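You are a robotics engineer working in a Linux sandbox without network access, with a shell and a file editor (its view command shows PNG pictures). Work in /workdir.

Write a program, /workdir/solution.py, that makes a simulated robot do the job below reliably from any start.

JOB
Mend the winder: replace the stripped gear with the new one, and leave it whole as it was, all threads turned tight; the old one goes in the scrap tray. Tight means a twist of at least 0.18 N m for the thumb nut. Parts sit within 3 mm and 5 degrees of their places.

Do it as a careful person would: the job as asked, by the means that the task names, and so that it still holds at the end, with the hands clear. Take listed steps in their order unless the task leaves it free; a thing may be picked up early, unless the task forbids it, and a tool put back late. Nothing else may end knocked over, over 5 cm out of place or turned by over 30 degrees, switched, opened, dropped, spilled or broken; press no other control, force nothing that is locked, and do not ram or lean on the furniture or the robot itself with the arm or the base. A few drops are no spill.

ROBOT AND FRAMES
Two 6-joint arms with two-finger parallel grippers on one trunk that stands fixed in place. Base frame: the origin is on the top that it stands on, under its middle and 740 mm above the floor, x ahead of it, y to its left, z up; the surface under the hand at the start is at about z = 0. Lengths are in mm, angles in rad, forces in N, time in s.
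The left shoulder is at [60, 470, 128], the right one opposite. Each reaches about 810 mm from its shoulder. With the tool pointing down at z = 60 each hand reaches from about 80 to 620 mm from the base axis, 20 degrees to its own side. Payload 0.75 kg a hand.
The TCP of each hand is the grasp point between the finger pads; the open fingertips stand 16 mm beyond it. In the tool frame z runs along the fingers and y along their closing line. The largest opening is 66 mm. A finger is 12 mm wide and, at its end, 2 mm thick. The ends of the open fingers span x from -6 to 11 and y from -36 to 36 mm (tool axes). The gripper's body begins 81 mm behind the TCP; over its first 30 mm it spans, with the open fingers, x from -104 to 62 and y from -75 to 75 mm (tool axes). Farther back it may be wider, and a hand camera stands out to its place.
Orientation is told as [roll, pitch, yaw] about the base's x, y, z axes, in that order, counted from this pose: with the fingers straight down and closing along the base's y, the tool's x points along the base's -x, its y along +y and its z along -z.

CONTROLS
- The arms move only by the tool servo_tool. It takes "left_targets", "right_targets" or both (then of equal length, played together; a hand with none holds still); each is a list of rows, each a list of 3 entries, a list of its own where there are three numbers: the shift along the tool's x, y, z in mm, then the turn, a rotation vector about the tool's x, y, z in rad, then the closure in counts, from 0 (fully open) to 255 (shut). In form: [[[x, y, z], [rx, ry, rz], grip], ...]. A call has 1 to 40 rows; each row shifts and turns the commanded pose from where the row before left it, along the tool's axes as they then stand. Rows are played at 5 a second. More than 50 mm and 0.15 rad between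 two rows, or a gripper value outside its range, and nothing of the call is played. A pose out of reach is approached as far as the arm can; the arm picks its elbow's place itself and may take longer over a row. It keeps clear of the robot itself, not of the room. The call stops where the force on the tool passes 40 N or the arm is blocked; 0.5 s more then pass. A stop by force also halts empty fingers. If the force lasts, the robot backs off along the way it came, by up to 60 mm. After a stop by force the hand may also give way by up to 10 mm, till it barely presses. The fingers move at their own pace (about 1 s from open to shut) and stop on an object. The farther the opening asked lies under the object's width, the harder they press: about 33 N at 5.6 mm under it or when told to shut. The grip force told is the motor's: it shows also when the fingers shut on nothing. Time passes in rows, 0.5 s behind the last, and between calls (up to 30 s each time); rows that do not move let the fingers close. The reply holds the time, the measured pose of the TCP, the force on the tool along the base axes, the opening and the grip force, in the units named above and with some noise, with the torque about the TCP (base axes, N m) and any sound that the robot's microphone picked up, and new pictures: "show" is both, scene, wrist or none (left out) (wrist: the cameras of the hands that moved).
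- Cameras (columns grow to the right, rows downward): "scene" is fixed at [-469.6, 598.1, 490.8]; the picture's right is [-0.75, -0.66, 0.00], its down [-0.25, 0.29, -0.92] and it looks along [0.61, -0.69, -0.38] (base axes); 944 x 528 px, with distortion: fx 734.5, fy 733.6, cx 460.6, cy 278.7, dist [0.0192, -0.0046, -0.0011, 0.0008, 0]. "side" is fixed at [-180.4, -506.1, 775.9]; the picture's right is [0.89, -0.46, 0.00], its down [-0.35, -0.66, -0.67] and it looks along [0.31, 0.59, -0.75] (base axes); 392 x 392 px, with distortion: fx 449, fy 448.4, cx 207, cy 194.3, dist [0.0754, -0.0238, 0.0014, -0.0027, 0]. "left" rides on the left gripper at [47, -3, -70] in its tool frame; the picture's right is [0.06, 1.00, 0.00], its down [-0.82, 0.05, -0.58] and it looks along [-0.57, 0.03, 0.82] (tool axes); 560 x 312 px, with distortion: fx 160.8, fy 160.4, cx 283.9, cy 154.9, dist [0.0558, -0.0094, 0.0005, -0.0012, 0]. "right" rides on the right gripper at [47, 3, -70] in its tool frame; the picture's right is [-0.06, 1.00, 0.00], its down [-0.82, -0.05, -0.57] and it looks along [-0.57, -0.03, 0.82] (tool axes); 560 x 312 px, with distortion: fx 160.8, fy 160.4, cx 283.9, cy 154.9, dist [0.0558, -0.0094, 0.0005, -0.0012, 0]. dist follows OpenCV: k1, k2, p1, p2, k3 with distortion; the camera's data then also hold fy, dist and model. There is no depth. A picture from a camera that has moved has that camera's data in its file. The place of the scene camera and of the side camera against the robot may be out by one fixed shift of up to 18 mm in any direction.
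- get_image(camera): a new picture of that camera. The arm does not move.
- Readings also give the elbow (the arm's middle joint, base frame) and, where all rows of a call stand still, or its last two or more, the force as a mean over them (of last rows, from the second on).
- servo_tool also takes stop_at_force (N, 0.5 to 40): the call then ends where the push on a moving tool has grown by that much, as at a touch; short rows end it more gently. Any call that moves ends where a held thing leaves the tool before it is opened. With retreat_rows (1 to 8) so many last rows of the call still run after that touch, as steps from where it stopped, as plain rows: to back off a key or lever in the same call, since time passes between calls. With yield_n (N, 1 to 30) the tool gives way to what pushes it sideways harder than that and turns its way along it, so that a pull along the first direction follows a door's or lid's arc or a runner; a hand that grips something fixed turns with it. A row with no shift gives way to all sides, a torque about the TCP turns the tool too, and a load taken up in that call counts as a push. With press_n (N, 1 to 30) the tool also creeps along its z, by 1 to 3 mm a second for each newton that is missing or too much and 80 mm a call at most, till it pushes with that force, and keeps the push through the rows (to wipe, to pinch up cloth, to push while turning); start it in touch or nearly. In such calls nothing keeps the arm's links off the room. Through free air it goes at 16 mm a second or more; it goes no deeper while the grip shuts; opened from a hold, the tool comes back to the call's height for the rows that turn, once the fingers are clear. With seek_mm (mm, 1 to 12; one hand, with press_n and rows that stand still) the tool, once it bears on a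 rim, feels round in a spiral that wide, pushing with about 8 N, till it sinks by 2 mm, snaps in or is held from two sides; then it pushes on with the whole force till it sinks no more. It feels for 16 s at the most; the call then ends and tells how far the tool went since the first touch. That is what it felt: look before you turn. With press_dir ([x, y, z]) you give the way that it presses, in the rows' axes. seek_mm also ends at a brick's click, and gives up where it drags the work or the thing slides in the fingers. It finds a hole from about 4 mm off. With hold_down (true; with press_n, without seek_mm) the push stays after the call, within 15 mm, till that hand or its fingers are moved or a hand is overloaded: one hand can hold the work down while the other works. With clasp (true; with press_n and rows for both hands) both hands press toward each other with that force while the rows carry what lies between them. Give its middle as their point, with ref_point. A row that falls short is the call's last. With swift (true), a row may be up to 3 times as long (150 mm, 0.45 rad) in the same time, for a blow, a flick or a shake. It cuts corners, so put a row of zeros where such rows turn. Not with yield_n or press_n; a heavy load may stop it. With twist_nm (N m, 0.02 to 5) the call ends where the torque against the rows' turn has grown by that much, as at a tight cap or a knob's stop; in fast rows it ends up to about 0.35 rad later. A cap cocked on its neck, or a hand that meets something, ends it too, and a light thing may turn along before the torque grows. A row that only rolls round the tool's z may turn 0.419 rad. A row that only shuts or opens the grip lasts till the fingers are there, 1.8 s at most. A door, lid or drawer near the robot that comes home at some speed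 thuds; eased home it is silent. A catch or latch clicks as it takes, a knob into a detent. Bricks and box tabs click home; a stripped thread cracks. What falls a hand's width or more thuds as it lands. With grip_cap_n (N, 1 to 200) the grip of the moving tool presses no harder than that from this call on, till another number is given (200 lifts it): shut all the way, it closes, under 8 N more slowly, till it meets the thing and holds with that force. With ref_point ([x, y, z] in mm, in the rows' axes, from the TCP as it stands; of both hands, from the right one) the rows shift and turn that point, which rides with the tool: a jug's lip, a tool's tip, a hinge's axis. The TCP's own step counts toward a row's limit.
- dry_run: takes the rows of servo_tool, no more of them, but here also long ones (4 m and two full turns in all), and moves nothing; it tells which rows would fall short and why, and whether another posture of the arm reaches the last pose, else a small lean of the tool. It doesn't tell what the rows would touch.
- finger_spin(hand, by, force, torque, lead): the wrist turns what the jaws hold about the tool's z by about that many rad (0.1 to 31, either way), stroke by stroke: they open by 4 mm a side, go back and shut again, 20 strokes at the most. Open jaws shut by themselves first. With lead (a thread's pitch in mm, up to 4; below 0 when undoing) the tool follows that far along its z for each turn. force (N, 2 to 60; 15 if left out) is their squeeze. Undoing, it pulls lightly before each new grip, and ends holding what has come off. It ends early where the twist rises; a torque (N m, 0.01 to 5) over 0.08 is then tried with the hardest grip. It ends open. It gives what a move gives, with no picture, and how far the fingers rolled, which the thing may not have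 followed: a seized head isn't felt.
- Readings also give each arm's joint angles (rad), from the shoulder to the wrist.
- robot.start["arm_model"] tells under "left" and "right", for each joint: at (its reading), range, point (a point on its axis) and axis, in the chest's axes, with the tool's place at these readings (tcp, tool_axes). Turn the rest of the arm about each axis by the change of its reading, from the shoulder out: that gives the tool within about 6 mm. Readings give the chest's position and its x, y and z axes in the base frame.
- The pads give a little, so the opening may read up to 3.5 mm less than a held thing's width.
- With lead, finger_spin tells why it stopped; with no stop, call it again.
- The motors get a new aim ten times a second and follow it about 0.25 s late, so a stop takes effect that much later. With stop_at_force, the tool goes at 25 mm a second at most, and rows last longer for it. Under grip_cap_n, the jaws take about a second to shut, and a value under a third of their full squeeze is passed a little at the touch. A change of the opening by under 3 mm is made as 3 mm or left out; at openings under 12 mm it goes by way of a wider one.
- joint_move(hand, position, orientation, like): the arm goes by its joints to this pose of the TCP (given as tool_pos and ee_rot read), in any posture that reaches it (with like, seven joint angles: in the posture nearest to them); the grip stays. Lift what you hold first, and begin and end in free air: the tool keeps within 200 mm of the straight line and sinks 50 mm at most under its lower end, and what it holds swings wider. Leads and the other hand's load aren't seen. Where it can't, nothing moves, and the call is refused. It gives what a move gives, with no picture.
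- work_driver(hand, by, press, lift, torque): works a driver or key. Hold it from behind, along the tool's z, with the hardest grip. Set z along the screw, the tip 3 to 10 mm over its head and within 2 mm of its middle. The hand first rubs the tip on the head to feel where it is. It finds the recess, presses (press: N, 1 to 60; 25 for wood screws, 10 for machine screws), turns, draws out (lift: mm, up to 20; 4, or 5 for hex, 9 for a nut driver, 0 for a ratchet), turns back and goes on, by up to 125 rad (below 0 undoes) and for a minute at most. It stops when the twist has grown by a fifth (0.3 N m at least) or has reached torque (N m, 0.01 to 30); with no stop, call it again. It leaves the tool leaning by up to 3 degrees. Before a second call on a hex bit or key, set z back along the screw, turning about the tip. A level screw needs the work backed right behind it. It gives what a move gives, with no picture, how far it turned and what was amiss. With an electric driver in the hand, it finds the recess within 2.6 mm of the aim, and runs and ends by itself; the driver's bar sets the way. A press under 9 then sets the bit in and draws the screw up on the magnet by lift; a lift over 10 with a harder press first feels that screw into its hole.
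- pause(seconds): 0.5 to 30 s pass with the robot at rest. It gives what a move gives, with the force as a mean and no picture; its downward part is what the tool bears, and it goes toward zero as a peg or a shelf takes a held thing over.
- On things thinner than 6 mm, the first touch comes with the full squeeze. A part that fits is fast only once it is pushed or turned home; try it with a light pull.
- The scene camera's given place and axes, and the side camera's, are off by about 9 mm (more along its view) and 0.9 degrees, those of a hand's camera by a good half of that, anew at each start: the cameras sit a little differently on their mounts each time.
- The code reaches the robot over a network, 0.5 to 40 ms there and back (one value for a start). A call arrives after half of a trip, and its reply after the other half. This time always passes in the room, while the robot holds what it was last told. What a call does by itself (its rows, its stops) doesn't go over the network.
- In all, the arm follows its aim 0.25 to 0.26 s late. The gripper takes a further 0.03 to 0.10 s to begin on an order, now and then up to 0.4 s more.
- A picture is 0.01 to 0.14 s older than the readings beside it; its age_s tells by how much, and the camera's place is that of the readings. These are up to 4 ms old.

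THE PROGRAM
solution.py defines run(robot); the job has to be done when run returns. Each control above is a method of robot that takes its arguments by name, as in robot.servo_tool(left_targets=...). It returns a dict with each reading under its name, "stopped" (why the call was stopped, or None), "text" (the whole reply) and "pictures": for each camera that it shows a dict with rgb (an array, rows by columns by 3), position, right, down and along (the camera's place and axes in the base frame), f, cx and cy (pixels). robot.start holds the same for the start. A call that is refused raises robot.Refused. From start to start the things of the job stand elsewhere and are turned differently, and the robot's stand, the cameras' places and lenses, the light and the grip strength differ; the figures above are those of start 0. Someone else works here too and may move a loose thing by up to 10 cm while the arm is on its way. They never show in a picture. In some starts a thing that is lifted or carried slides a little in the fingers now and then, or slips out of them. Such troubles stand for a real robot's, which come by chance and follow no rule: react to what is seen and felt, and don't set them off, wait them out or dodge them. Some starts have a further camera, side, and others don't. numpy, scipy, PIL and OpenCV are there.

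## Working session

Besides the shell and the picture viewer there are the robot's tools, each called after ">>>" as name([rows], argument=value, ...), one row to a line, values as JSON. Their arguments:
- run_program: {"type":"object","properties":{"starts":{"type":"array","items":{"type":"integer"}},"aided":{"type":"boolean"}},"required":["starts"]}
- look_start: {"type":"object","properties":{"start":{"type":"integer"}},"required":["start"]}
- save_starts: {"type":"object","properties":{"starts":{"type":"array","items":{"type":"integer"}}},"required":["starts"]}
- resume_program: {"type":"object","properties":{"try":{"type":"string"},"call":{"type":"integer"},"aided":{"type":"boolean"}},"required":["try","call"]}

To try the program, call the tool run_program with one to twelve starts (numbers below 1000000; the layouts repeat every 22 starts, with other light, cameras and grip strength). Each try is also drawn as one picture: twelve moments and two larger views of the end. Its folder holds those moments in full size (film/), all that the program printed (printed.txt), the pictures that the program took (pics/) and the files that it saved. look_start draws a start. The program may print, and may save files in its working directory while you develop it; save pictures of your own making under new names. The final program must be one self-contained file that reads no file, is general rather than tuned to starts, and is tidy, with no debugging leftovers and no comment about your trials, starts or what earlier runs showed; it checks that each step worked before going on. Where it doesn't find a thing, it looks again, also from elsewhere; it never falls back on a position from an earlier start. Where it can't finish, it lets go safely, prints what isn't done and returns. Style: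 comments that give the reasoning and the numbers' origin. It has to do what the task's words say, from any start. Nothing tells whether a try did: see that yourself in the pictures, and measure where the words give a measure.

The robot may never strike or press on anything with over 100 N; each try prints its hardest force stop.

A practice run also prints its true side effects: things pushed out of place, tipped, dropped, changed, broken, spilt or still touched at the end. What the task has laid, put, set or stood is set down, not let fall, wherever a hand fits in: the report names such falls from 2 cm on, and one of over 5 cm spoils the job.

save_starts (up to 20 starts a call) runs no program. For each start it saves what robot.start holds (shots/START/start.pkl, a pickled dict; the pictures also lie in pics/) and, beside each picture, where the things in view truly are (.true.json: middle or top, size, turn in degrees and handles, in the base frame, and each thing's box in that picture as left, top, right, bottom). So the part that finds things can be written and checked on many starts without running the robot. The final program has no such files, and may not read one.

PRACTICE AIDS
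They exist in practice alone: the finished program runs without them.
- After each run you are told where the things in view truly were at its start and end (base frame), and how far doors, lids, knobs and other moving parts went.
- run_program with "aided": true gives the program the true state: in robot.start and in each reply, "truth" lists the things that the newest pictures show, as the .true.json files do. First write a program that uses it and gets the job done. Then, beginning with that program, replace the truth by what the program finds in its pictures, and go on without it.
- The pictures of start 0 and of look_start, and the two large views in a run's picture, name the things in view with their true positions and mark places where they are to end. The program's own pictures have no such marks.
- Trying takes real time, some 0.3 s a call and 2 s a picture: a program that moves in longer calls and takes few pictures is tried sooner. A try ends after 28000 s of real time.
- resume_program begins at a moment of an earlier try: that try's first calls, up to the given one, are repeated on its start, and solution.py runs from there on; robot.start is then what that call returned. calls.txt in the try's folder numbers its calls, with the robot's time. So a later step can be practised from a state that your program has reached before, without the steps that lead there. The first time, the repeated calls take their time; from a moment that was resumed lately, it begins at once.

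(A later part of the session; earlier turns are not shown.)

```bash
cd /workdir; cat src/e_arm.py src/f_look.py
```

```text
# ---------------------------------------------------------------- arms

LEVERS = np.array([1, 1, 1, 100, 100, 100.0])  # makes turns comparable with shifts, in mm
STILL = [[0, 0, 0], [0, 0, 0]]


class Mishap(Exception):
    """Something did not go as planned; the step can be tried again."""


class Failure(Exception):
    """The job cannot be finished."""


class Chain:
    """Kinematics of one arm in the base frame, from the robot's own arm model."""

    JOINTS = [0, 1, 3, 4, 5, 6]  # the third joint of the model is a dummy

    def __init__(self, start, side):
        model = start["arm_model"][side]
        chest = pose(start["chest position"], np.array(start["chest axes"]).T)
        self.at = np.array(model["at"])[self.JOINTS]
        self.limits = np.array(model["range"])[self.JOINTS]
        self.axes = unit(np.array(model["axis"])[self.JOINTS]) @ chest[:3, :3].T
        self.points = apply(chest, np.array(model["point"])[self.JOINTS])
        axes = Rotation.from_matrix(np.array(model["tool_axes"]).T).as_matrix()
        self.tool = chest @ pose(model["tcp"], axes)
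        self.shoulder = self.points[1]
        self.roll_sign = -np.sign(self.axes[0, 2])  # the hand's yaw is this times (last - first joint)

    def forward(self, q):
        """The tool's pose and its Jacobian (shift and turn per joint, base axes)."""
        m, axes, points = np.eye(4), [], []
        for axis, point, angle in zip(self.axes, self.points, q - self.at):
            axes.append(m[:3, :3] @ axis)
            points.append(apply(m, point))
            r = rotation(axis * angle)
            m = m @ pose(point - r @ point, r)
        tool, axes = m @ self.tool, np.array(axes)
        return tool, np.vstack([np.cross(axes, tool[:3, 3] - np.array(points)).T, axes.T])

    def solve(self, goal, q):
        """Joint angles near q that give the pose, or None."""
        for _ in range(25):
            tool, jacobian = self.forward(q)
            error = np.r_[goal[:3, 3] - tool[:3, 3], rotvec(goal[:3, :3] @ tool[:3, :3].T)]
            if np.abs(error * LEVERS).max() < 0.01:
                return q
            step = np.linalg.lstsq(jacobian, error, rcond=None)[0]
            q = q + step * min(1.0, 0.4 / np.abs(step).max())
        return None

    def usual(self, goal):
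        """A first guess for a pose: the arm turned towards it, the elbow up."""
        x, y = goal[:2, 3] - self.shoulder[:2]
        swing = -self.roll_sign * np.arctan2(y, x)
        return np.array([swing, 0.4, 1.5, 0, 1.3, wrap(swing + self.roll_sign * yaw_of(goal))])


class Arm:
    """One arm, moved in the world frame by where its fingers truly are.

    The motors' readings are off by a few degrees. A Kalman filter, fed by every
    picture of the winder, keeps these errors in `state`: joint offsets, sag of
    shoulder and elbow, the base's place in the world, the fingers' place on the
    wrist, and a small rest that holds only nearby.
    """

    OFFSETS, SAG, BASE, TOOL, REST = slice(0, 6), slice(6, 8), slice(8, 11), slice(11, 17), slice(17, 23)
    FIRST_DOUBT = spread([0.015, 0.02, 0.02, 0.05, 0.04, 0.05], [0.02] * 2, [30, 30, 0.1],
                         [0.8] * 3, [0.004] * 3, [0.5] * 3, [0.002] * 3)
    REST_SPREAD = spread([0.5] * 3, [0.002] * 3)
    ROLL_LIMIT = 2.75  # of the last joint, well inside its range
    STIFFNESS = np.array([80, 220, 270, 22, 60, 10])  # of the joints, roughly, in N m a rad
    CONTACT = 14  # N; friction alone reads as 4 to 7 N on the way down and 8 to 12 N on the way up
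    JERK = np.array([1.0, 1.5, 1.5, 1.2, 1.2, 1.5]) / 1000  # scatter of where each joint stops, rad

    def __init__(self, robot, side):
        self.robot, self.side = robot, side
        self.chain = Chain(robot.start, side)
        self.base = np.eye(4)  # first guess of the base frame's pose in the world
        self.state = np.zeros(23)
        self.doubt = self.FIRST_DOUBT
        # A joint's aim less its angle after a move down or up, 400 mm out; refined as it moves.
        self.band = np.array([[-2.5, 2.5], [-36, -1], [-13.5, 2], [-2, 2.5], [-4.5, 3.5], [-6, 6]]) / 1000
        self.grip, self.sounds = 0, []
        self.held = self.grasp = None  # the part in the fingers, and its pose in the tool frame
        self.slid = False  # whether that part sits too badly to be fitted
        self.read(robot.start)
        self.aim, self.fixed_at = self.reading, self.q
        self.lens = Shot(robot.start["pictures"][side])
        self.mount = find_mount(self.lens, inverse(self.reading) @ self.lens.told, self.width)

    def read(self, reply):
        side = self.side
        self.reply = reply
        turn = Rotation.from_euler("xyz", reply[side + "_ee_rot"]).as_matrix()
        self.reading = pose(reply[side + "_tool_pos"], turn @ DOWN)
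        joints = np.array(reply[side + "_joint angles"])[Chain.JOINTS]
        solved = self.chain.solve(self.reading, joints)  # the pose is told more finely than the joints
        self.q = joints if solved is None else solved
        self.width = reply[side + "_gripper_width"]
        self.force = np.array(reply[side + "_ft_force"])
        self.torque = np.array(reply[side + "_ft_torque"])
        if reply.get("heard"):
            self.sounds.append(reply["heard"])

    def picture(self):
        """The hand camera's picture: that of the last move if it brought one."""
        pictures = self.reply.pop("pictures", None) or self.robot.get_image(camera=self.side)["pictures"]
        return Shot(pictures[self.side])

    # ------------------------------------------------------------ where the hand is

    def _bend(self, q, state):
        """True less read joint angles. Sag grows with the hand's lever about the joint."""
        bend = state[self.OFFSETS].copy()
        bend[1:3] += state[self.SAG] * self.chain.forward(q)[1][2, 1:3] / 400
        return bend

    def ends(self, state):
        """The base frame in the world, and the fingers in the wrist's tool frame."""
        x, y, yaw = state[self.BASE]
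        return upright(x, y, 0, yaw) @ self.base, twist(state[self.TOOL] + state[self.REST])

    def hand(self, q=None, state=None):
        q, state = self.q if q is None else q, self.state if state is None else state
        base, tool = self.ends(state)
        return base @ self.chain.forward(q + self._bend(q, state))[0] @ tool

    def load(self):
        """The pose of the held part."""
        return self.hand() @ self.grasp

    def joints_for(self, goal, near=None):
        """The readings at which the hand truly has this pose, or None."""
        base, tool = self.ends(self.state)
        goal = inverse(base) @ goal @ inverse(tool)
        q = self.chain.solve(goal, self.chain.usual(goal) if near is None else near + self._bend(near, self.state))
        if q is None:
            return None
        q = q - self._bend(q - self._bend(q, self.state), self.state)
        return q if near is not None else np.r_[q[:5], wrap(q[5])]

    def reaches(self, goal, elbow=0.65):
        """Whether the pose is within the joints' ranges, with the wrist not straight and the elbow bent this much."""
        q = self.joints_for(goal)
        low, high = self.chain.limits.T
        return q is not None and q[2] > elbow and q[4] > 0.35 and abs(q[3]) < 1.8 \
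            and bool(((q > low + 0.05) & (q < high - 0.05)).all())

    def predict(self):
        """The camera's pose, its covariance, and its change with the state (camera axes)."""
        moved = untwist(inverse(self.hand(self.fixed_at)) @ self.hand()) * LEVERS
        keep = np.ones(23)
        keep[self.REST] = np.exp(-np.linalg.norm(moved) / 150 - 0.03)
        self.state, self.fixed_at = self.state * keep, self.q
        self.doubt = self.doubt * np.outer(keep, keep)
        self.doubt[self.REST, self.REST] += (1 - keep[-1] ** 2) * self.REST_SPREAD
        camera = self.hand() @ self.mount
        slope = np.stack([untwist(inverse(camera) @ self.hand(state=self.state + d) @ self.mount) / 1e-5
                          for d in 1e-5 * np.eye(23)], 1)
        return camera, slope @ self.doubt @ slope.T, slope

    def correct(self, shift, before, after, slope):
        """Take in that the camera's pose moved by `shift` and its covariance shrank."""
        gain = self.doubt @ slope.T @ np.linalg.inv(before)
        self.state = self.state + gain @ shift
        self.doubt = self.doubt - gain @ (before - after) @ gain.T

    # ------------------------------------------------------------ moving

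    def holds(self):
        """The pads give by up to 3.5 mm, and a part may sit off their middle."""
        return self.held is not None and self.width > self.held.width - 7

    def send(self, steps, show=False, may_stop=False, **options):
        """Play rows of shift and turn. Tells whether they all ran."""
        for first in range(0, len(steps), 40):
            rows = [step + [self.grip] for step in steps[first:first + 40]]
            last = first + 40 >= len(steps)
            self.read(self.robot.servo_tool(**{self.side + "_targets": rows}, **options,
                                            show="wrist" if show and last else "none"))
            stopped = self.reply["stopped"]
            if stopped:
                self.aim = self.reading  # as the robot has it after any stop
            if self.held and not self.holds():
                raise Mishap(f"the {self.held.name} slipped out of the fingers")
            if stopped and not may_stop:
                raise Mishap(stopped)
            if stopped:
                return False
        return True

    def sync(self):
        """Make the robot aim at where the hand is. After a stop, its aim is known only roughly."""
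        self.read(self.robot.joint_move(hand=self.side, position=self.reply[self.side + "_tool_pos"],
                                        orientation=self.reply[self.side + "_ee_rot"],
                                        like=self.reply[self.side + "_joint angles"]))
        self.aim = self.reading

    def play(self, aims, rest=1, **options):
        """Aim the motors at these joint angles, one set a row, then wait for `rest` rows."""
        steps = []
        for q in aims:
            goal = self.chain.forward(q)[0]
            change = untwist(inverse(self.aim) @ goal)
            parts = int(max(np.linalg.norm(change[:3]) / 48, np.linalg.norm(change[3:]) / 0.148)) + 1
            for left in range(parts, 0, -1):
                step = untwist(inverse(self.aim) @ goal) / left
                steps.append([step[:3].tolist(), step[3:].tolist()])
                self.aim = self.aim @ twist(step)
        return self.send(steps + [STILL] * rest, **options)

    def line(self, start, goal, step):
        """Poses along a straight line, easing in and out, turning the way that the wrist allows."""
        ends = [self.joints_for(m) for m in (start, goal)]
        if any(q is None for q in ends):
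            raise Mishap("a pose is out of reach")
        allowed = self.chain.roll_sign * ((ends[1] - ends[0]) @ [-1, 0, 0, 0, 0, 1])
        swing = allowed + wrap(yaw_of(goal) - yaw_of(start) - allowed)
        shift = goal[:3, 3] - start[:3, 3]
        lean = rotvec(start[:3, :3].T @ rotation((0, 0, -swing)) @ goal[:3, :3])
        n = int(max(np.linalg.norm(shift) / step, np.hypot(swing, np.linalg.norm(lean)) / 0.12)) + 1
        pace = np.minimum(1, 0.5 + 0.5 * np.minimum(np.arange(n + 1), np.arange(n + 1)[::-1]))
        return [pose(start[:3, 3] + shift * f, rotation((0, 0, swing * f)) @ start[:3, :3] @ rotation(lean * f))
                for f in np.cumsum(pace)[int(n == 1):] / pace.sum()]

    def slack(self, q, way=0):
        """How far ahead of q to aim the joints so that they get there going down (way -1) or up (way 1).

        The shoulder's friction and its sag both grow with the hand's lever.
        """
        band = self.band.copy()
        band[1] -= np.array([85e-6, 30e-6]) * (abs(self.chain.forward(q)[1][2, 1]) - 400)
        return band.mean(1) + way * (band[:, 1] - band[:, 0]) / 2

    def follow(self, track, learn=True, **options):
        """Run the joints along the track, each aimed ahead by what its friction holds back."""
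        steps = np.diff(track, axis=0)
        ways = np.sign(steps) * (np.abs(steps) * len(steps) > 0.001)
        done = self.play([q + self.slack(q, way) for q, way in zip(track, np.vstack([0.7 * ways[0], ways]))], **options)
        misses = track[-1] - self.q
        if done and learn and abs(self.force[2]) < self.CONTACT and np.abs(misses).max() < 0.03:
            for j in np.flatnonzero(ways[-1]):
                side, miss = int(ways[-1, j] > 0), np.clip(misses[j], -0.015, 0.015)
                self.band[j, side] += 0.25 * miss
                self.band[j, 1 - side] += 0.05 * miss
                self.band[j] = np.sort(self.band[j])
        return done

    def move(self, *goals, step=30, **options):
        """Go through the poses in straight lines, `step` mm a row."""
        here, track = self.hand(), [self.q]
        for goal in goals:
            for between in self.line(here, goal, step):
                track.append(self.joints_for(between, track[-1]))
                if track[-1] is None:
                    raise Mishap("a pose is out of reach")
            here = goal
        return self.follow(np.array(track), **options)

    def settle(self, goal, within, tip=(0, 0, 0), tries=5):
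        """Nudge the hand until the point `tip` (tool frame) is where `goal` has it.

        `within` bounds the miss sideways, in height and in angle. Small misses are
        left to the light joints, as the shoulder jerks by millimetres when it starts.
        Returns the last miss as a share of these bounds.
        """
        scale = np.repeat(within, (2, 1, 3))

        def miss(q):
            hand = self.hand(q)
            return np.r_[apply(goal, tip) - apply(hand, tip), rotvec(goal[:3, :3] @ hand[:3, :3].T)] / scale

        for left in range(tries, -1, -1):
            error = miss(self.q)
            worst = max(np.hypot(*error[:2]), abs(error[2]), np.linalg.norm(error[3:]))
            if worst < 1 or not left or (self.force[2] > self.CONTACT and error[2] < -1):
                return worst
            slope = np.stack([(error - miss(self.q + d)) / 1e-4 for d in 1e-4 * np.eye(6)], 1)
            choices = []
            for use in map(np.array, itertools.product((True, False), repeat=6)):
                if use.any():
                    change = np.zeros(6)
                    change[use] = np.linalg.lstsq(slope[:, use], error, rcond=None)[0]
                    scatter = ((slope * self.JERK)[:, use] ** 2).sum()
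                    choices.append((((error - slope @ change) ** 2).sum() + scatter, change))
            self.follow(np.array([self.q, self.q + min(choices, key=lambda c: c[0])[1]]), rest=0)

    def relax(self):
        """Stop pressing: aim each joint at the middle of its friction."""
        self.play([self.q + self.slack(self.q)], rest=0)

    def roll(self, angle, step=0.3, **options):
        """Turn the last joint alone; counter-clockwise from above if the angle is positive."""
        rows = int(abs(angle) / step) + 1
        self.aim = self.aim @ upright(0, 0, 0, -angle)
        return self.send([[[0, 0, 0], [0, 0, -angle / rows]]] * rows, **options)

    def roll_left(self, way, q=None):
        """The angle by which the hand can still turn counter-clockwise (way 1) or clockwise (way -1)."""
        return way * self.ROLL_LIMIT - self.chain.roll_sign * (self.q if q is None else q)[5]

    def swung(self, q, height):
        """The joint angles at which the shoulder alone has raised the hand by this height."""
        return q + np.eye(6)[1] * height / self.chain.forward(q)[1][2, 1]

    def dip(self, depth):
        """Lower the hand by the shoulder alone, 1 mm a row. The other joints stay put, so it keeps its aim."""
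        self.follow(np.linspace(self.q, self.swung(self.q, -depth), int(abs(depth)) + 2), learn=False)

    def touch(self, depth):
        """Feel downwards until the hand bears on something, by this depth at most.

        In free air the hand trails by some mm. Against something fixed, each step adds 4 to 15 N.
        """
        limit, start = np.clip(self.force[2] + 5, 11, self.CONTACT), self.hand()[2, 3]
        for gone in np.arange(2.5, depth + 2.5, 2.5):
            down = self.hand()[2, :3] * -2.5
            self.aim = self.aim @ pose(down)
            self.send([[down.tolist(), [0, 0, 0]]])
            if self.force[2] > limit or start - self.hand()[2, 3] < gone - 9:
                break

    def bear_down(self, force):
        """Push with about this force, or pull if it is negative, the arm being one lever about the shoulder.

        The other joints stay locked by their friction. If they all had to move, as for a
        straight line, the friction of a stretched arm would take up most of the 40 N limit.
        """
        torques = -force * self.chain.forward(self.q)[1][2] / 1000
        slack = self.slack(self.q, np.eye(6)[1] * np.sign(torques))
        self.play([self.q + slack + torques / self.STIFFNESS], rest=0)

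    def strained(self):
        """Whether one more step of force would run into the robot's stop at 40 N."""
        return np.linalg.norm(self.force) > 36

    def seek(self):
        """Let the robot feel round for the bore."""
        self.send([STILL] * 3, may_stop=True, press_n=8, seek_mm=4)
        self.sync()

    def open(self, width):
        """Set the opening in mm; the fingers go there with the next move."""
        self.grip = int(np.clip(round(255 * (1 - width / 66)), 0, 255))

    def move_fingers(self, width, **options):
        self.open(width)
        self.send([STILL], **options)


# ---------------------------------------------------------------- finding things


def find_mount(shot, nominal, width):
    """The camera's true place on the hand, from the outline of the fingers."""
    back = inverse(nominal)
    points, tangents = finger_edges(width)
    points, tangents = apply(back, points), tangents @ back[:3, :3].T
    shot.camera = np.eye(4)
    fits = [align(shot, lambda m: (apply(m, points), tangents, np.ones(len(points))),
                  shift, np.eye(4), spread([4, 4, 7], [0.006] * 3), (4, 3, 2, 1.5))
            for shift in likely_shifts(shot, points, tangents, (15, 15, 30), (1, 1, 2))]
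    return nominal @ inverse(best_of(fits).pose)


def colour_layers(image, table):
    """How much each pixel has of each colour, from 0 to 1.

    Colours are told by their log ratio to the grey table nearby, which takes out
    the light and the camera's cast. `table` marks pixels that may well show it.
    """
    logs = np.log(cv2.GaussianBlur(image, (0, 0), 0.6) + 8)
    grey = np.median(logs[table], axis=0)
    for tolerance in (0.3, 0.12, 0.08):
        off = logs - grey
        plain = table & (np.abs(off.mean(2)) < tolerance) & (np.ptp(off, axis=2) < 0.08)
        weight = plain.astype(np.float32)[..., None] + 1e-4
        sums = cv2.blur(cv2.blur(np.dstack([np.where(plain[..., None], logs, grey) * weight, weight]), (71, 71)), (71, 71))
        grey = sums[..., :3] / sums[..., 3:]
    r, g, b = np.moveaxis(logs - grey, 2, 0)
    light, vivid = (r + g + b) / 3, ramp(np.abs(r - g) + np.abs(g - b), 0.25, 0.4)
    red = ramp(r - g, 0.5, 0.7)
    warm = ramp(r - b, 0.25, 0.45) * (1 - red)
    brassy = ramp(g - b - 2.5 * (r - g), -0.04, 0.04)  # g - b is 3.7 times r - g for brass, 1.6 times for wood
    cream = ramp(r - b, 0.05, 0.11) * ramp(light, -0.35, -0.2)
    return {"red": red, "yellow": warm * brassy, "wood": warm * (1 - brassy),
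            "teal": ramp(g - r, 0.12, 0.3) * ramp(b - r, 0.1, 0.25),
            "black": ramp(-light, 0.45, 0.7) * (1 - vivid),
            "white": np.maximum(ramp(light, 0.05, 0.13), cream) * (1 - vivid)}


class View:
    """A shot prepared for finding things by the colour and shape of their patch.

    `covers` are bodies whose pixels tell nothing; `others` are the remaining known ones.
    """

    def __init__(self, shot, covers, others):
        self.shot, self.covers, self.others = shot, covers, others
        self.rays = shot.rays()
        self.ground = shot.on_plane(self.rays, 0)
        self.open = (np.linalg.norm(self.ground - shot.camera[:3, 3], axis=2) < 900) & ~self.behind(covers)
        table = self.open & ~self.behind(others)
        self.layers = colour_layers(shot.image, table if table.sum() > 500 else np.ones_like(table))

    def behind(self, bodies):
        """The pixels that show these bodies, with a margin for their doubtful place."""
        coarse = self.ground[1::3, 1::3]
        mask = hidden(self.shot.camera, coarse.reshape(-1, 3), bodies, 3).reshape(coarse.shape[:2])
        return cv2.resize(mask.astype(np.float32), tuple(map(int, self.shot.size))) > 0

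    def share_seen(self, thing, where):
        return self.shot.shows(apply(where, thing.cloud), self.covers).mean()

    def overlap(self, thing, direction, distance, usable):
        """A function of the thing's pose: intersection over union of its patches with the picture's."""
        window = usable & (self.rays @ direction > np.cos(np.arctan(1.5 * thing.radius / distance)))
        stride = int(np.sqrt(window.sum() / 1500)) + 1
        window[np.arange(len(window)) % stride > 0] = False
        window[:, np.arange(window.shape[1]) % stride > 0] = False
        ends = self.shot.camera[:3, 3] + 2000 * self.rays[window]
        solids = [solid for solid in thing.solids if solid.colour]
        shown = {solid.colour: self.layers[solid.colour][window] for solid in solids}

        def score(where):
            back = inverse(where)
            eye, local = apply(back, self.shot.camera[:3, 3]), apply(back, ends)
            top = np.full(len(ends), -1)
            for k in np.argsort([solid.top for solid in solids]):
                top[solids[k].blocks(eye, local, 0)] = k
            colours = np.array([solid.colour for solid in solids] + [""])[top]
            both = sum(layer[colours == colour].sum() for colour, layer in shown.items())
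            return both / ((top >= 0).sum() + shown[thing.colour][top < 0].sum() + 1e-6)
        return score

    def patches(self, thing, usable):
        """The direction and rough distance of each patch of the thing's colour and about its size."""
        mask = (self.layers[thing.colour] * usable > 0.5).astype(np.uint8)
        mask = cv2.morphologyEx(mask, cv2.MORPH_CLOSE, np.ones((3, 3), np.uint8))
        count, labels, stats, _ = cv2.connectedComponentsWithStats(mask)
        for label in 1 + np.argsort(-stats[1:count, cv2.CC_STAT_AREA])[:8]:
            direction = unit(self.rays[labels == label].mean(0))
            distance = np.linalg.norm(self.shot.on_plane(direction, 0) - self.shot.camera[:3, 3])
            if stats[label, cv2.CC_STAT_AREA] > 0.15 * (self.shot.focal[0] * thing.radius / distance) ** 2:
                yield direction, distance

    def find(self, thing, starts_for):
        """Poses at which the thing may lie, the best first, each with its overlap."""
        colours = {solid.colour for solid in thing.solids if solid.colour}
        similar = [([s for s in solids if s.colour in colours], where) for solids, where in self.others]
        usable, found = self.open & ~self.behind(similar), []
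        for direction, distance in self.patches(thing, usable):
            score = self.overlap(thing, direction, distance, usable)
            starts = starts_for(thing, partial(self.shot.on_plane, direction))
            rated = sorted(((score(place @ rest), place, rest) for place, rest in starts), key=lambda item: -item[0])
            found += [climb(score, place, rest, thing.radius) for value, place, rest in rated[:4] if value > 0.25]
        found = [(value, where) for value, where in found if self.share_seen(thing, where) > 0.4]
        return sorted(found, key=lambda pair: -pair[0])


def climb(score, place, rest, radius):
    """Shift and turn a place on the floor while the score of place @ rest grows."""
    best = score(place @ rest)
    for step in radius * np.array([0.2, 0.1, 0.05, 0.025]):
        moves = [upright(s * step * x, s * step * y, 0, s * step * turn / radius)
                 for x, y, turn in np.eye(3) for s in (-1, 1)]
        for _ in range(8):
            values = [score(place @ move @ rest) for move in moves]
            if max(values) <= best + 1e-4:
                break
            best, place = max(values), place @ moves[np.argmax(values)]
    return best, place @ rest
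```

```bash
cd /workdir; cat src/g_scene.py src/h_plan.py
```

```text
# ---------------------------------------------------------------- what is known, and what is seen

# How far a thing may be from where it is looked for: shifts and turns along and about x, y and z.
RESTING = np.diag([4, 4, 1.5, 0.02, 0.02, 0.09])
TUMBLED = np.diag([4, 4, 4, 0.15, 0.15, 0.15])
ON_SHAFT = np.diag([0.5, 0.5, 3.5, 0.07, 0.07, 0.09])  # a push fit that has not snapped can lean by 6 degrees
SLIDING = np.diag([3, 0.4, 3, 0.01, 0.12, 0.085])  # between the pads, about their middle


class Scene:
    """The things on the table, in the world frame."""

    def __init__(self):
        self.frame, self.tray, self.leaflet = make_frame(), make_tray(), make_leaflet()
        self.cone, self.crank, self.nut, self.cover = make_cone(), make_crank(), make_nut(), make_cover()
        self.old_gear, self.new_gear = make_gear("stripped gear", "yellow"), make_gear("new gear", "white")
        self.outer = [self.cover, self.nut, self.crank, self.cone]
        self.things = [self.frame, self.tray, self.leaflet, self.old_gear, self.new_gear] + self.outer
        self.whole = Thing("winder", [solid.moved(part.home[:3, 3]) for part in self.outer
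                                      for solid in part.solids if solid.colour] + self.frame.solids[:1])
        self.base = np.eye(4)
        self.blocked = []  # poses that the hand could not get down to

    def place_winder(self):
        self.frame.pose, self.old_gear.pose = np.eye(4), self.old_gear.home
        self.frame.landmark = True
        for part in self.outer:
            part.pose, part.landmark = part.home, True

    def known(self, *without):
        return [thing for thing in self.things if thing.pose is not None and thing not in without]

    def distance(self, arm, where):
        return apart(self.base @ pose(arm.chain.shoulder), where)

    def was_blocked(self, hand):
        """How often the hand has failed to get to about this pose."""
        return sum(apart(hand, other) < 25 and alike(hand, other, 80, 0.2) for other in self.blocked)

    def obstacles(self, *without):
        return robot_bodies(self.base) + [(thing.bulk, thing.pose) for thing in self.known(*without)]

    def blockers(self, arm, *without):
        """What may hide something from this arm's camera."""
        bodies = [(finger_solids(arm.width), arm.hand())]
        if arm.held and arm.held not in without:
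            bodies.append((arm.held.bulk, arm.load()))
        return bodies + [(thing.opaque, thing.pose) for thing in self.known(*without)]

    def floor_at(self, point, thing):
        """The height of what lies under a point."""
        tops = [solid.top + other.pose[2, 3] for other in self.known(thing, self.leaflet) for solid in other.bulk
                if solid.distance(np.r_[apply(inverse(other.pose), point)[:2], solid.top]) < 0.1]
        return max(tops, default=0.0)

    def starts(self, thing, point_at):
        """Poses to try for a patch, each as a place on a level floor and a way to lie there.

        point_at(z) is where the line of sight to the patch has the height z. What
        has been handled may also lie on another thing, or be on its shaft.
        """
        def turns(rest):
            return np.arange(0, 2 * np.pi, np.pi / 12) if thing.period > Teeth.PITCH or 0.1 < tilt_of(rest) < 3 else [0]

        handled, found = isinstance(thing, Part) and thing.last_seen is not None, []
        floors = {self.floor_at(point_at(z), thing) for z in range(0, 70, 5)} if handled else {0}
        for floor, rest in itertools.product(floors, thing.rests):
            middle = apply(rest, thing.middle)
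            point = point_at(floor + middle[2])
            if not handled or self.floor_at(point, thing) == floor:
                found += [(upright(*point[:2], floor, yaw), pose((*-middle[:2], 0)) @ rest) for yaw in turns(rest)]
        for z in np.arange(thing.home[2, 3], thing.entry + 2, 4) if handled else ():
            if apart(pose(point_at(z + thing.middle[2])), thing.home) < np.hypot(*thing.middle[:2]) + thing.radius / 2:
                found += [(upright(*thing.home[:2, 3], z, yaw), np.eye(4)) for yaw in turns(thing.home)]
        return found

    def find(self, arm, shot, thing):
        """Poses at which the thing's patch of colour fits the shot, the best first."""
        covers = self.blockers(arm, *self.known()) + robot_bodies(self.base)
        if self.leaflet in self.known(thing):
            covers.append((self.leaflet.bulk, self.leaflet.pose))
        others = [] if thing is self.whole else self.known(thing, self.leaflet)
        view = View(shot, covers, [(other.solids, other.pose) for other in others])
        return [where for overlap, where in view.find(thing, self.starts) if overlap > 0.5][:5]

    def fix(self, arm, shot, rough=False):
        """Correct the arm's idea of itself by the winder's outline. Tells whether that showed."""
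        camera, before, slope = arm.predict()
        shot.camera = start = camera
        landmarks = [thing for thing in self.known() if thing.landmark]
        if rough:
            found = self.find(arm, shot, self.whole)
            if not found:
                return False
            start = found[0] @ camera
        blockers = self.blockers(arm, *landmarks)

        # The camera is held still and the winder moved instead: `where` is the camera, moved along.
        def edges_at(where):
            shift = where @ inverse(camera)
            return outline(shot, [(thing.solids, shift @ thing.pose) for thing in landmarks], blockers)

        wide = (8, 5) if rough or np.trace(before[:3, :3]) > 9 else ()
        fit = align(shot, edges_at, start, camera, before, wide + (4, 2.5, 1.5, 1.5))
        if fit.count > 130 and fit.match < 0.6:  # the arm may be farther off than it thinks
            more = 0.1 * arm.FIRST_DOUBT
            wider = before + slope @ more @ slope.T
            points, tangents, _ = edges_at(start)
            again = best_of(align(shot, edges_at, shift @ start, camera, wider, (5, 4, 2.5, 1.5, 1.5))
                            for shift in likely_shifts(shot, points[::3], tangents[::3], (30, 30, 12), (2, 2, 4)))
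            if again.match > max(fit.match + 0.15, 0.65):
                fit, before, arm.doubt = again, wider, arm.doubt + more
        if fit.match > GOOD_MATCH:
            arm.correct(untwist(inverse(fit.pose) @ camera), before, fit.covariance, slope)
            shot.camera, shot.fixed = arm.hand() @ arm.mount, True
        return shot.fixed

    def fit(self, arm, shot, thing, where, freedom=RESTING):
        """Align a thing's outline near a pose."""
        level = upright(*where[:2, 3], self.floor_at(where[:3, 3], thing), yaw_of(where)) @ thing.rests[0]
        if isinstance(thing, Part) and thing.on_shaft(where):
            where, freedom = upright(*thing.home[:2, 3], where[2, 3], yaw_of(where)), ON_SHAFT
        else:
            where = level if alike(where, level, 8, 0.1) else where  # lest errors add up from look to look
            freedom = carried(freedom, pose(axes=where[:3, :3]))
        fit = align_thing(shot, thing, where, freedom, self.blockers(arm, thing))
        sunk = -apply(fit.pose, thing.cloud)[:, 2].min()  # one camera tells the distance least well
        fit.pose = raised(fit.pose, max(0, sunk - 1.2))
        return fit

    def locate(self, arm, shot, thing):
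        """Measure a thing where it is thought to be, or else anywhere in the shot. Tells whether it shows."""
        fits = [] if thing.pose is None else [self.fit(arm, shot, thing, thing.pose)]
        if not any(fit.match > SURE_MATCH for fit in fits):
            fits += [self.fit(arm, shot, thing, where) for where in self.find(arm, shot, thing)]
        best = best_of(fits)
        if best and best.match < SURE_MATCH and isinstance(thing, Part):  # it may lean on something
            best = preferred(best, self.fit(arm, shot, thing, best.pose, TUMBLED))
        if best is None or best.match < GOOD_MATCH:
            return False
        thing.seen_at(best.pose if thing.pose is None else thing.turned_like(best.pose, thing.pose))
        return True

    def check_grasp(self, arm, shot):
        """Measure how the held part sits in the fingers; it may have slid."""
        part, load = arm.held, arm.load()

        def fit_with(freedom):
            return align_thing(shot, part, load, carried(freedom, inverse(PADS) @ arm.grasp),
                               [(finger_solids(arm.width), arm.hand())])

        fit = fit_with(SLIDING)
        if fit.match < SURE_MATCH:
            fit = preferred(fit, fit_with(2.5 * SLIDING))
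        elif tilt_of(inverse(load) @ fit.pose) * part.radius < 1:  # so slight a lean cannot be told from a shift
            fit = fit_with(SLIDING * [1, 1, 1, 1, 0.02, 1])
        if fit.match > GOOD_MATCH:
            arm.grasp = inverse(arm.hand()) @ part.turned_like(fit.pose, load)
        arm.slid = fit.match < GOOD_MATCH or not part.well_held(arm.grasp)


# ---------------------------------------------------------------- planning

HOVER = 55  # the hand looks at a part from this far before it grips it
ROOMY = 17  # the merit of a pose that leaves the fingers about 7 mm


def room(scene, hands, opening, *without):
    """The least clearance of the fingers, which may come down to the table, and of the hand's body."""
    bodies = scene.obstacles(*without)
    fingers, body = (np.vstack([apply(hand, cloud) for hand in hands]) for cloud in (finger_cloud(opening), HAND_CLOUD))
    return (clearance(fingers, bodies).min() * (fingers[:, 2].min() > -1.5),
            min(clearance(body, bodies).min(), 3 * (body[:, 2].min() - 4)))


def merit(scene, arm, hand, opening, *without):
    """How good a pose is to come down to: roomy, and with the wrist well inside its range."""
    if not (arm.reaches(hand) and arm.reaches(backed(hand, HOVER), elbow=0.5)):
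        return -np.inf
    fingers, body = room(scene, [backed(hand, d) for d in (0, 15, 35, HOVER)], opening, *without)
    if min(fingers, body) < 1.5:
        return -np.inf
    facing = abs(wrap(yaw_of(inverse(scene.base) @ hand)))
    value = 2 * min(fingers, body / 2, 8) + 0.3 * min(fingers, 12) + 0.1 * min(body, 25) - 0.5 * facing
    value -= 10 * scene.was_blocked(hand)
    return value - 5 * max(0, abs(arm.joints_for(hand)[5]) - 2.4)


def spans(arm, part, where):
    """Whether the arm is long enough to grip the part at this pose and lift it."""
    return any(arm.reaches(where @ grip) and arm.reaches(backed(where @ grip, HOVER), elbow=0.5)
               for grip in part.grips())


def turns_of(part, target):
    """The poses that do as well as the target: a round part may be turned, and a gear by whole teeth."""
    count = 20 if part.period <= Teeth.PITCH and not part.fallen else 1
    return [target @ upright(0, 0, 0, k * Teeth.PITCH) for k in range(count)]


def choose_grip(scene, arm, part, target):
    """The best pose in which to grip a part that is to go to `target` (None: anywhere), and its merit."""
    grips = part.grips()
    merits = np.array([merit(scene, arm, part.pose @ grip, part.opening, part) for grip in grips])
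    merits -= [40 * (np.pi - tilt_of(grip)) for grip in grips]  # a fallen part is best taken from its top's side
    if target is not None and merits.max() > -np.inf:
        there = np.array([merit(scene, arm, target @ grip, part.opening, part) for grip in grips])
        merits += np.maximum(there, there.max() - part.loyalty)
    return grips[merits.argmax()], merits.max()


def choose_turn(scene, arm, target):
    """The turn of the held part at its target that suits the hand best."""
    part = arm.held
    targets = turns_of(part, target)
    merits = np.array([merit(scene, arm, turn @ inverse(arm.grasp), part.opening) for turn in targets])
    if merits.max() == -np.inf:
        raise Mishap(f"there is no room to put the {part.name} there")
    merits[1:] -= part.loyalty
    return targets[merits.argmax()]


def best_rest(part, grasp):
    """The held part on a level floor, as nearly upright as the hand allows: its body must stay above that floor."""
    if not part.fallen:
        return part.rests[0]
    rests = [part.lying(rotvec(DOWN @ rotation((0, lean, 0)) @ grasp[:3, :3])) for lean in np.radians(range(-65, 66, 5))]
    return max(rests, key=lambda rest: (apply(rest @ inverse(grasp), HAND_CLOUD)[:, 2].min() > 6
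                                        and apply(rest @ inverse(grasp), finger_cloud(0))[:, 2].min() > -1,
                                        rest[2, :3] @ part.rests[0][2, :3]))


def choose_spot(scene, arms, part, grasp, near, reserved):
    """A bare place near `near` at which all these arms can set the part down and take it up.

    Only the table from the robot to a little beyond the winder is used: the
    robot's own feet stand on it, and the survey has seen the rest.
    """
    far = apply(inverse(scene.base), (0, 0, 0))[0] + (60 if scene.leaflet.pose is None else 120)
    grid = np.stack(np.meshgrid(np.arange(0, far, 10), np.arange(-450, 451, 10), [0]), -1).reshape(-1, 3)
    grid = apply(scene.base, grid)
    stretch = np.max([np.linalg.norm(grid - apply(scene.base, arm.chain.shoulder * [1, 1, 0]), axis=1) for arm in arms], 0)
    rest, bodies, choices = best_rest(part, grasp), scene.obstacles(part) + reserved, []
    cloud = apply(rest, part.cloud)
    cloud = cloud[np.unique((cloud[:, :2] / 12).round(), axis=0, return_index=True)[1]] * [1, 1, 0] + [0, 0, 8]
    for yaw in (0, np.pi / 2, -np.pi / 2, np.pi) if part.period > Teeth.PITCH or part.fallen else (0,):
        points = grid[:, None] + apply(upright(0, 0, 0, yaw), cloud)
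        gap = clearance(points, bodies).min(1)
        on_table = apply(inverse(scene.base), points)[..., 0].min(1) > -45
        cost = np.linalg.norm(grid - near * [1, 1, 0], axis=1) + 8 * np.maximum(0, 38 - gap) + 25 * abs(yaw)
        cost += 0.5 * np.maximum(0, stretch - 420)  # a stretched arm is less exact
        choices += [(cost[k], upright(*grid[k], yaw) @ rest)
                    for k in np.flatnonzero((gap > 8) & on_table & (stretch < 555))]
    choices.sort(key=lambda choice: choice[0])
    for wanted in (ROOMY, -np.inf):
        for _, spot in choices:
            hands = [turn @ inverse(grasp) for turn in turns_of(part, spot)[::2]]
            if part.fallen and not arms[0].reaches(pose(hands[0][:3, 3], rotation((0, 0, np.pi)) @ hands[0][:3, :3])):
                continue  # the next grip may have to lean the other way
            if all(any(merit(scene, arm, hand, part.opening, part) > wanted for hand in hands) for arm in arms):
                return spot
    raise Failure(f"there is no free place for the {part.name}")


def choose_route(scene, arm, goal):
    """Poses that lead to the goal clear of everything, as low as may be: what slips should not fall far."""
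    here, bodies = arm.hand(), scene.obstacles()
    cloud = [finger_cloud(max(arm.width, 66 * (1 - arm.grip / 255))), HAND_CLOUD]
    cloud = np.vstack(cloud + ([apply(arm.grasp, arm.held.cloud)] if arm.held else []))

    def gap(poses):
        points = np.vstack([apply(m, cloud) for m in poses])
        return min(clearance(points, bodies).min(), points[:, 2].min())

    def lifted(m, z):
        return raised(m, max(0, z - m[2, 3]))

    corners = [pose((a[0, 3], b[1, 3], 0), m[:3, :3]) for a, b in ((here, goal), (goal, here)) for m in (here, goal)]
    for wanted, z in itertools.product((13, 4), np.arange(min(here[2, 3], goal[2, 3]), 345, 12)):
        for via in [[]] + [[lifted(corner, z)] for corner in corners]:
            level = [lifted(here, z)] + via + [lifted(goal, z)]  # nothing overhangs, so up and down is free
            if gap(level) > wanted and all(arm.reaches(m, elbow=0.4) for m in level[int(z <= here[2, 3]):]) \
                    and all(gap(arm.line(a, b, 12)) > wanted for a, b in zip(level, level[1:])):
                stops = [here] + level + [goal]
                return [b for a, b in zip(stops, stops[1:]) if not alike(a, b, 1e-3, 1e-5)] or [goal]
    raise Mishap("no clear way leads there")


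def choose_viewpoint(scene, arm, points, height, yaws):
    """A pose at this height, at one of these yaws, from which the camera sees most of the points."""
    middle, shoulder = points.mean(0), apply(scene.base, arm.chain.shoulder)
    inwards = unit((shoulder - middle) * [1, 1, 0])
    choices = []
    for yaw in yaws:
        for back in sorted(range(-200, 400, 20), key=abs):
            hand = hand_at(*(middle + back * inwards)[:2], height, yaw + yaw_of(scene.base)) @ pose((height / 12, 0, 0))
            if arm.reaches(hand) and min(room(scene, [hand], 66)) > 20 and not scene.was_blocked(hand):
                arm.lens.camera = hand @ arm.mount
                choices.append((arm.lens.shows(points, [(finger_solids(66), hand)]).mean() - 0.05 * abs(yaw), hand))
                break
    return max(choices, key=lambda choice: choice[0])[1] if choices else None
```

```bash
cd /workdir; cat src/i_job.py
```

```text
# ---------------------------------------------------------------- looking and handling

HIGH = 320  # a hand at this height clears even the leaflet, which stands 265 mm tall


class Hands:
    """Finding, taking and placing parts. One arm works while the other waits over its own side."""

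    def __init__(self, robot):
        self.robot, self.scene = robot, Scene()
        self.arms = [Arm(robot, side) for side in ("left", "right")]
        self.ready = []  # the arms that have found themselves by the winder

    def look(self):
        shot = self.arm.picture()
        self.scene.fix(self.arm, shot)
        if self.arm.held:
            self.scene.check_grasp(self.arm, shot)
        return shot

    def travel(self, goal, show=True):
        self.arm.move(*choose_route(self.scene, self.arm, goal), show=show)
        if not alike(self.arm.hand(), goal, 15, 0.15):
            self.scene.blocked.append(goal)
            raise Mishap("the hand does not get to its place")

    def rest(self):
        shoulder = self.arm.chain.shoulder
        self.travel(self.scene.base @ hand_at(shoulder[0] + 240, shoulder[1], HIGH), show=False)

    def use(self, arm):
        if arm is not self.arm:
            self.rest()
            self.arm = arm

    def sight(self, thing):
        """Measure a thing that should be before the camera now."""
        shot = self.look()
        thing.landmark &= shot.fixed
        if not (thing.landmark or self.scene.locate(self.arm, shot, thing)):
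            thing.pose = None
            raise Mishap(f"the {thing.name} is not where it was")

    # ------------------------------------------------------------ finding

    def find_winder(self):
        """Look over the table from above, and move the world frame from the robot's base to the winder."""
        scene = self.scene
        for self.arm in self.arms[::-1]:
            self.arm.sync()
            if self.arm is not self.arms[0]:
                self.rest()
        for x, y in ((160, 100), (200, 350), (160, -100), (200, -350)):
            self.use(self.arms[y < 0])
            self.travel(hand_at(x, y, HIGH))
            shot = self.arm.picture()
            shot.camera = self.arm.hand() @ self.arm.mount
            found = scene.find(self.arm, shot, scene.whole)
            if found:
                scene.base = inverse(found[0])
                for arm in self.arms:
                    arm.base = scene.base
                scene.place_winder()
                self.take_bearings(shot)
                return
        raise Failure("the winder is nowhere to be seen")

    def take_bearings(self, shot):
        """Fix the arm by the whole winder, and note the other things that the shot shows."""
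        scene, arm = self.scene, self.arm
        if scene.fix(arm, shot, rough=arm not in self.ready) and arm not in self.ready:
            self.ready.append(arm)
        for thing in (scene.leaflet, scene.tray, scene.new_gear):
            if thing.pose is None and arm in self.ready:
                scene.locate(arm, shot, thing)

    def calibrate(self, arm):
        """Look at the winder in three postures, so that the errors of the joints can be told apart."""
        self.use(arm)
        facing = None
        for height, turn in ((250, 0), (200, 0.8), (200, -0.8)):
            yaws = np.arange(-1.5, 1.6, 0.3) if facing is None else [facing + turn]
            goal = choose_viewpoint(self.scene, arm, self.scene.whole.cloud, height, yaws)
            if goal is not None and self.visit(arm, goal):
                facing = yaw_of(inverse(self.scene.base) @ goal) - turn
                self.take_bearings(arm.picture())

    def search(self, thing):
        """Look where the thing was last seen, then all over the table. Tells whether it was found."""
        scene = self.scene
        if self.arm.held:
            self.lay_aside()
        places = [(apply(scene.base, (x, y, 0)), HIGH - 40, (0.0,))
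                  for y in (0, 250, -250, 480, -480) for x in (100, 330)]
        if thing.last_seen is not None:
            places.insert(0, (thing.last_seen[:3, 3] * [1, 1, 0], 170, (0.0, 1.2, -1.2, 2.4)))
        for place, height, yaws in places:
            arm = min(self.ready, key=lambda arm: scene.distance(arm, pose(place)) - 100 * (arm is self.arm))
            for yaw in yaws:
                goal = choose_viewpoint(scene, arm, place + 100 * ring(12)[0], height, [yaw])
                if goal is not None and self.visit(arm, goal) and scene.locate(arm, self.look(), thing):
                    return True
        return False

    def visit(self, arm, viewpoint):
        """Take an arm to a viewpoint. Tells whether it got there; if not, there are others."""
        try:
            self.use(arm)
            self.travel(viewpoint)
        except Mishap:
            self.recover()
            return False
        return True

    def need(self, thing):
        if thing.pose is None and not self.search(thing):
            raise Failure(f"the {thing.name} is nowhere to be seen")

    # ------------------------------------------------------------ taking

    def able(self, part, target):
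        """An arm that can grip the part and bring it to the target, or None. The less it is stretched, the better."""
        def stretch(arm):
            places = [where for where in (part.pose, target) if where is not None]
            return max(self.scene.distance(arm, where) for where in places) + 70 * (arm is not self.arms[0])

        return next((arm for arm in sorted(self.ready, key=stretch)
                     if choose_grip(self.scene, arm, part, target)[1] > -np.inf), None)

    def approach(self, part, target=None):
        """Bring the open fingers round a part. It may be moved meanwhile, so look on the way."""
        arm = self.able(part, target)
        if arm is None:
            part.pose = None  # it has to be looked at again
            raise Mishap(f"no hand can get at the {part.name}")
        self.use(arm)
        arm.open(part.opening)
        for _ in range(4):
            grip, value = choose_grip(self.scene, arm, part, target)
            if value == -np.inf:
                raise Mishap(f"there is no way to grip the {part.name}")
            expected = part.pose
            self.travel(backed(part.pose @ grip, HOVER))
            self.sight(part)
            if alike(expected, part.pose, 10, 0.15):
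                break
        for distance, step, within in ((18, 15, (1.5, 2, 0.02)), (0, 10, (0.8, 1, 0.015))):
            expected = part.pose
            arm.move(backed(part.pose @ grip, distance), step=step, show=True)
            self.sight(part)
            if not alike(expected, part.pose, 4, 0.12):
                raise Mishap(f"the {part.name} has moved")
            if arm.settle(backed(part.pose @ grip, distance), within, tries=4) > 4:
                self.scene.blocked.append(part.pose @ grip)
                raise Mishap(f"the hand does not get down to the {part.name}")

    def shut_on(self, part):
        """Close the fingers. Gives the part's pose in the hand; the pads put it square and midway between them."""
        arm = self.arm
        arm.move_fingers(0)
        if not part.width - 5 < arm.width < part.width + 2.5:
            raise Mishap(f"the fingers did not shut on the {part.name}")
        grasp = inverse(arm.hand()) @ part.pose
        squared = pose(axes=rotation(np.cross(grasp[:3, 2], grasp[:3, 2] * [1, 0, 1])) @ grasp[:3, :3])
        return pose(apply(grasp, part.waist) * [1, 0, 1] - apply(squared, part.waist)) @ squared

    def lift(self, part, grasp):
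        """Draw the gripped part straight up until it is clear of what it sat on."""
        clear = part.free if part.on_shaft(part.pose) else part.pose[2, 3]
        self.arm.held, self.arm.grasp = part, grasp
        part.pose, part.landmark, part.snapped = None, False, False
        self.draw_up(clear)

    def draw_up(self, clear):
        """Raise the held part until its foot is above the height `clear`."""
        arm, part = self.arm, self.arm.held
        way = upright(*part.home[:3, 3], yaw_of(arm.load())) if part.on_shaft(arm.load()) else arm.load()
        arm.move(self.holding_at(way, clear + 16), step=8, learn=False, show=True, may_stop=True)
        if arm.load()[2, 3] < clear + 9:  # a push fit takes its gear along as far as the cover
            if arm.reply["stopped"]:
                arm.sync()
            for force in range(8, 60, 3):
                arm.bear_down(-force)
                if arm.strained() or arm.load()[2, 3] > clear + 9:
                    break
            arm.relax()
        self.look()
        if arm.load()[2, 3] < clear + 7:
            raise Mishap(f"the {part.name} does not come off")

    def tend(self, part):
        """See to it that a part is either well held, or known to stand upright.

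        The hand can lean by about 45 degrees either way before its body meets the
        table, so each time that a fallen part is taken up it gains a quarter turn.
        """
        for _ in range(6):
            if self.arm.held is part:
                if not self.arm.slid:
                    return
                self.lay_aside()
            self.need(part)
            if not part.fallen:
                return
            self.approach(part)
            self.pick_up(part)
        raise Mishap(f"the {part.name} does not stay upright")

    def fetch(self, part, target=None):
        """Get the part into a hand that reaches the target, by way of the other hand if need be."""
        self.tend(part)
        if self.arm.held is part:
            return
        if target is not None and self.able(part, target) is None:
            self.hand_over(part)
        self.approach(part, target)
        self.pick_up(part)

    def pick_up(self, part):
        self.lift(part, self.shut_on(part))

    # ------------------------------------------------------------ placing

    def holding_at(self, target, height):
        """The hand's pose that holds the part over the target with its foot at this height."""
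        return raised(target, height - target[2, 3]) @ inverse(self.arm.grasp)

    def let_go(self):
        arm, part = self.arm, self.arm.held
        arm.relax()
        opening, leaning = part.opening, part.fallen
        part.seen_at(arm.load())
        arm.held = None
        arm.move_fingers(opening)
        arm.move(backed(arm.hand(), HOVER), step=15, show=not leaning)
        if leaning:  # the camera is underneath and sees little, and the part may have toppled
            self.search(part)
        else:
            self.sight(part)

    def set_down(self, spot):
        """Lower the held part until the floor takes it, then let go."""
        arm, floor = self.arm, spot[2, 3]
        self.travel(self.holding_at(spot, floor + 18))
        self.look()
        arm.move(self.holding_at(spot, floor + 5), step=6)
        arm.touch(20)
        if arm.load()[2, 3] > floor + 8:
            self.scene.blocked.append(arm.hand())
            raise Mishap(f"the {arm.held.name} does not get down to its place")
        self.let_go()

    def lay_aside(self, arms=None):
        """Set the held part on the table near its place. The cover is large, so room is kept for it."""
        scene, arm, reserved = self.scene, self.arm, []
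        cover, part = scene.cover, arm.held
        if cover.landmark:
            grasp = inverse(choose_grip(scene, self.arms[0], cover, None)[0])
            reserved.append((cover.bulk, choose_spot(scene, self.arms[:1], cover, grasp, cover.home[:3, 3], [])))
        spot = choose_spot(scene, arms or [arm], part, arm.grasp, part.home[:3, 3], reserved)
        self.set_down(choose_turn(scene, arm, spot))

    def hand_over(self, part):
        """Move a part to where both arms reach it."""
        self.fetch(part)
        self.lay_aside(self.ready)

    def check_hold(self):
        self.look()
        if self.arm.slid:
            raise Mishap(f"the {self.arm.held.name} has slid in the fingers")

    def slip_on(self, target, seat):
        """Bring the held part down over its shaft until its foot is at the height `seat`."""
        arm, part = self.arm, self.arm.held
        self.travel(self.holding_at(target, part.free + 18))
        self.check_hold()
        arm.move(self.holding_at(target, part.entry + 4), step=8, show=True)
        self.check_hold()
        entered = arm.joints_for(self.holding_at(target, part.entry - 1), arm.q)
        arm.settle(arm.hand(arm.swung(entered, 5)), (0.6, 2, 0.015), tip=arm.grasp[:3, 3])
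        arm.dip(arm.load()[2, 3] - part.entry + 3)
        for seeks in range(4):
            if seeks:  # it bears on the shaft's end or on a step
                arm.seek()
            arm.touch(arm.load()[2, 3] - seat + 8)
            if arm.load()[2, 3] < seat + 3.5:
                return
        raise Mishap(f"the {part.name} does not go on")

    def recover(self):
        """Get the working hand into free air, with what it still holds."""
        arm, part = self.arm, self.arm.held
        if part and not arm.holds():
            part.last_seen, arm.held = arm.load(), None
        arm.sync()
        if arm.held:
            height = arm.load()[2, 3]
            self.draw_up(max(height - 6, part.free) if apart(arm.load(), part.home) < 20 else height - 6)
        else:
            if arm.grip == 255:
                arm.move_fingers(arm.width + 14)
            arm.move(raised(arm.hand(), np.clip(180 - arm.hand()[2, 3], 1, HOVER)), step=10, learn=False, show=True)
            self.look()
```

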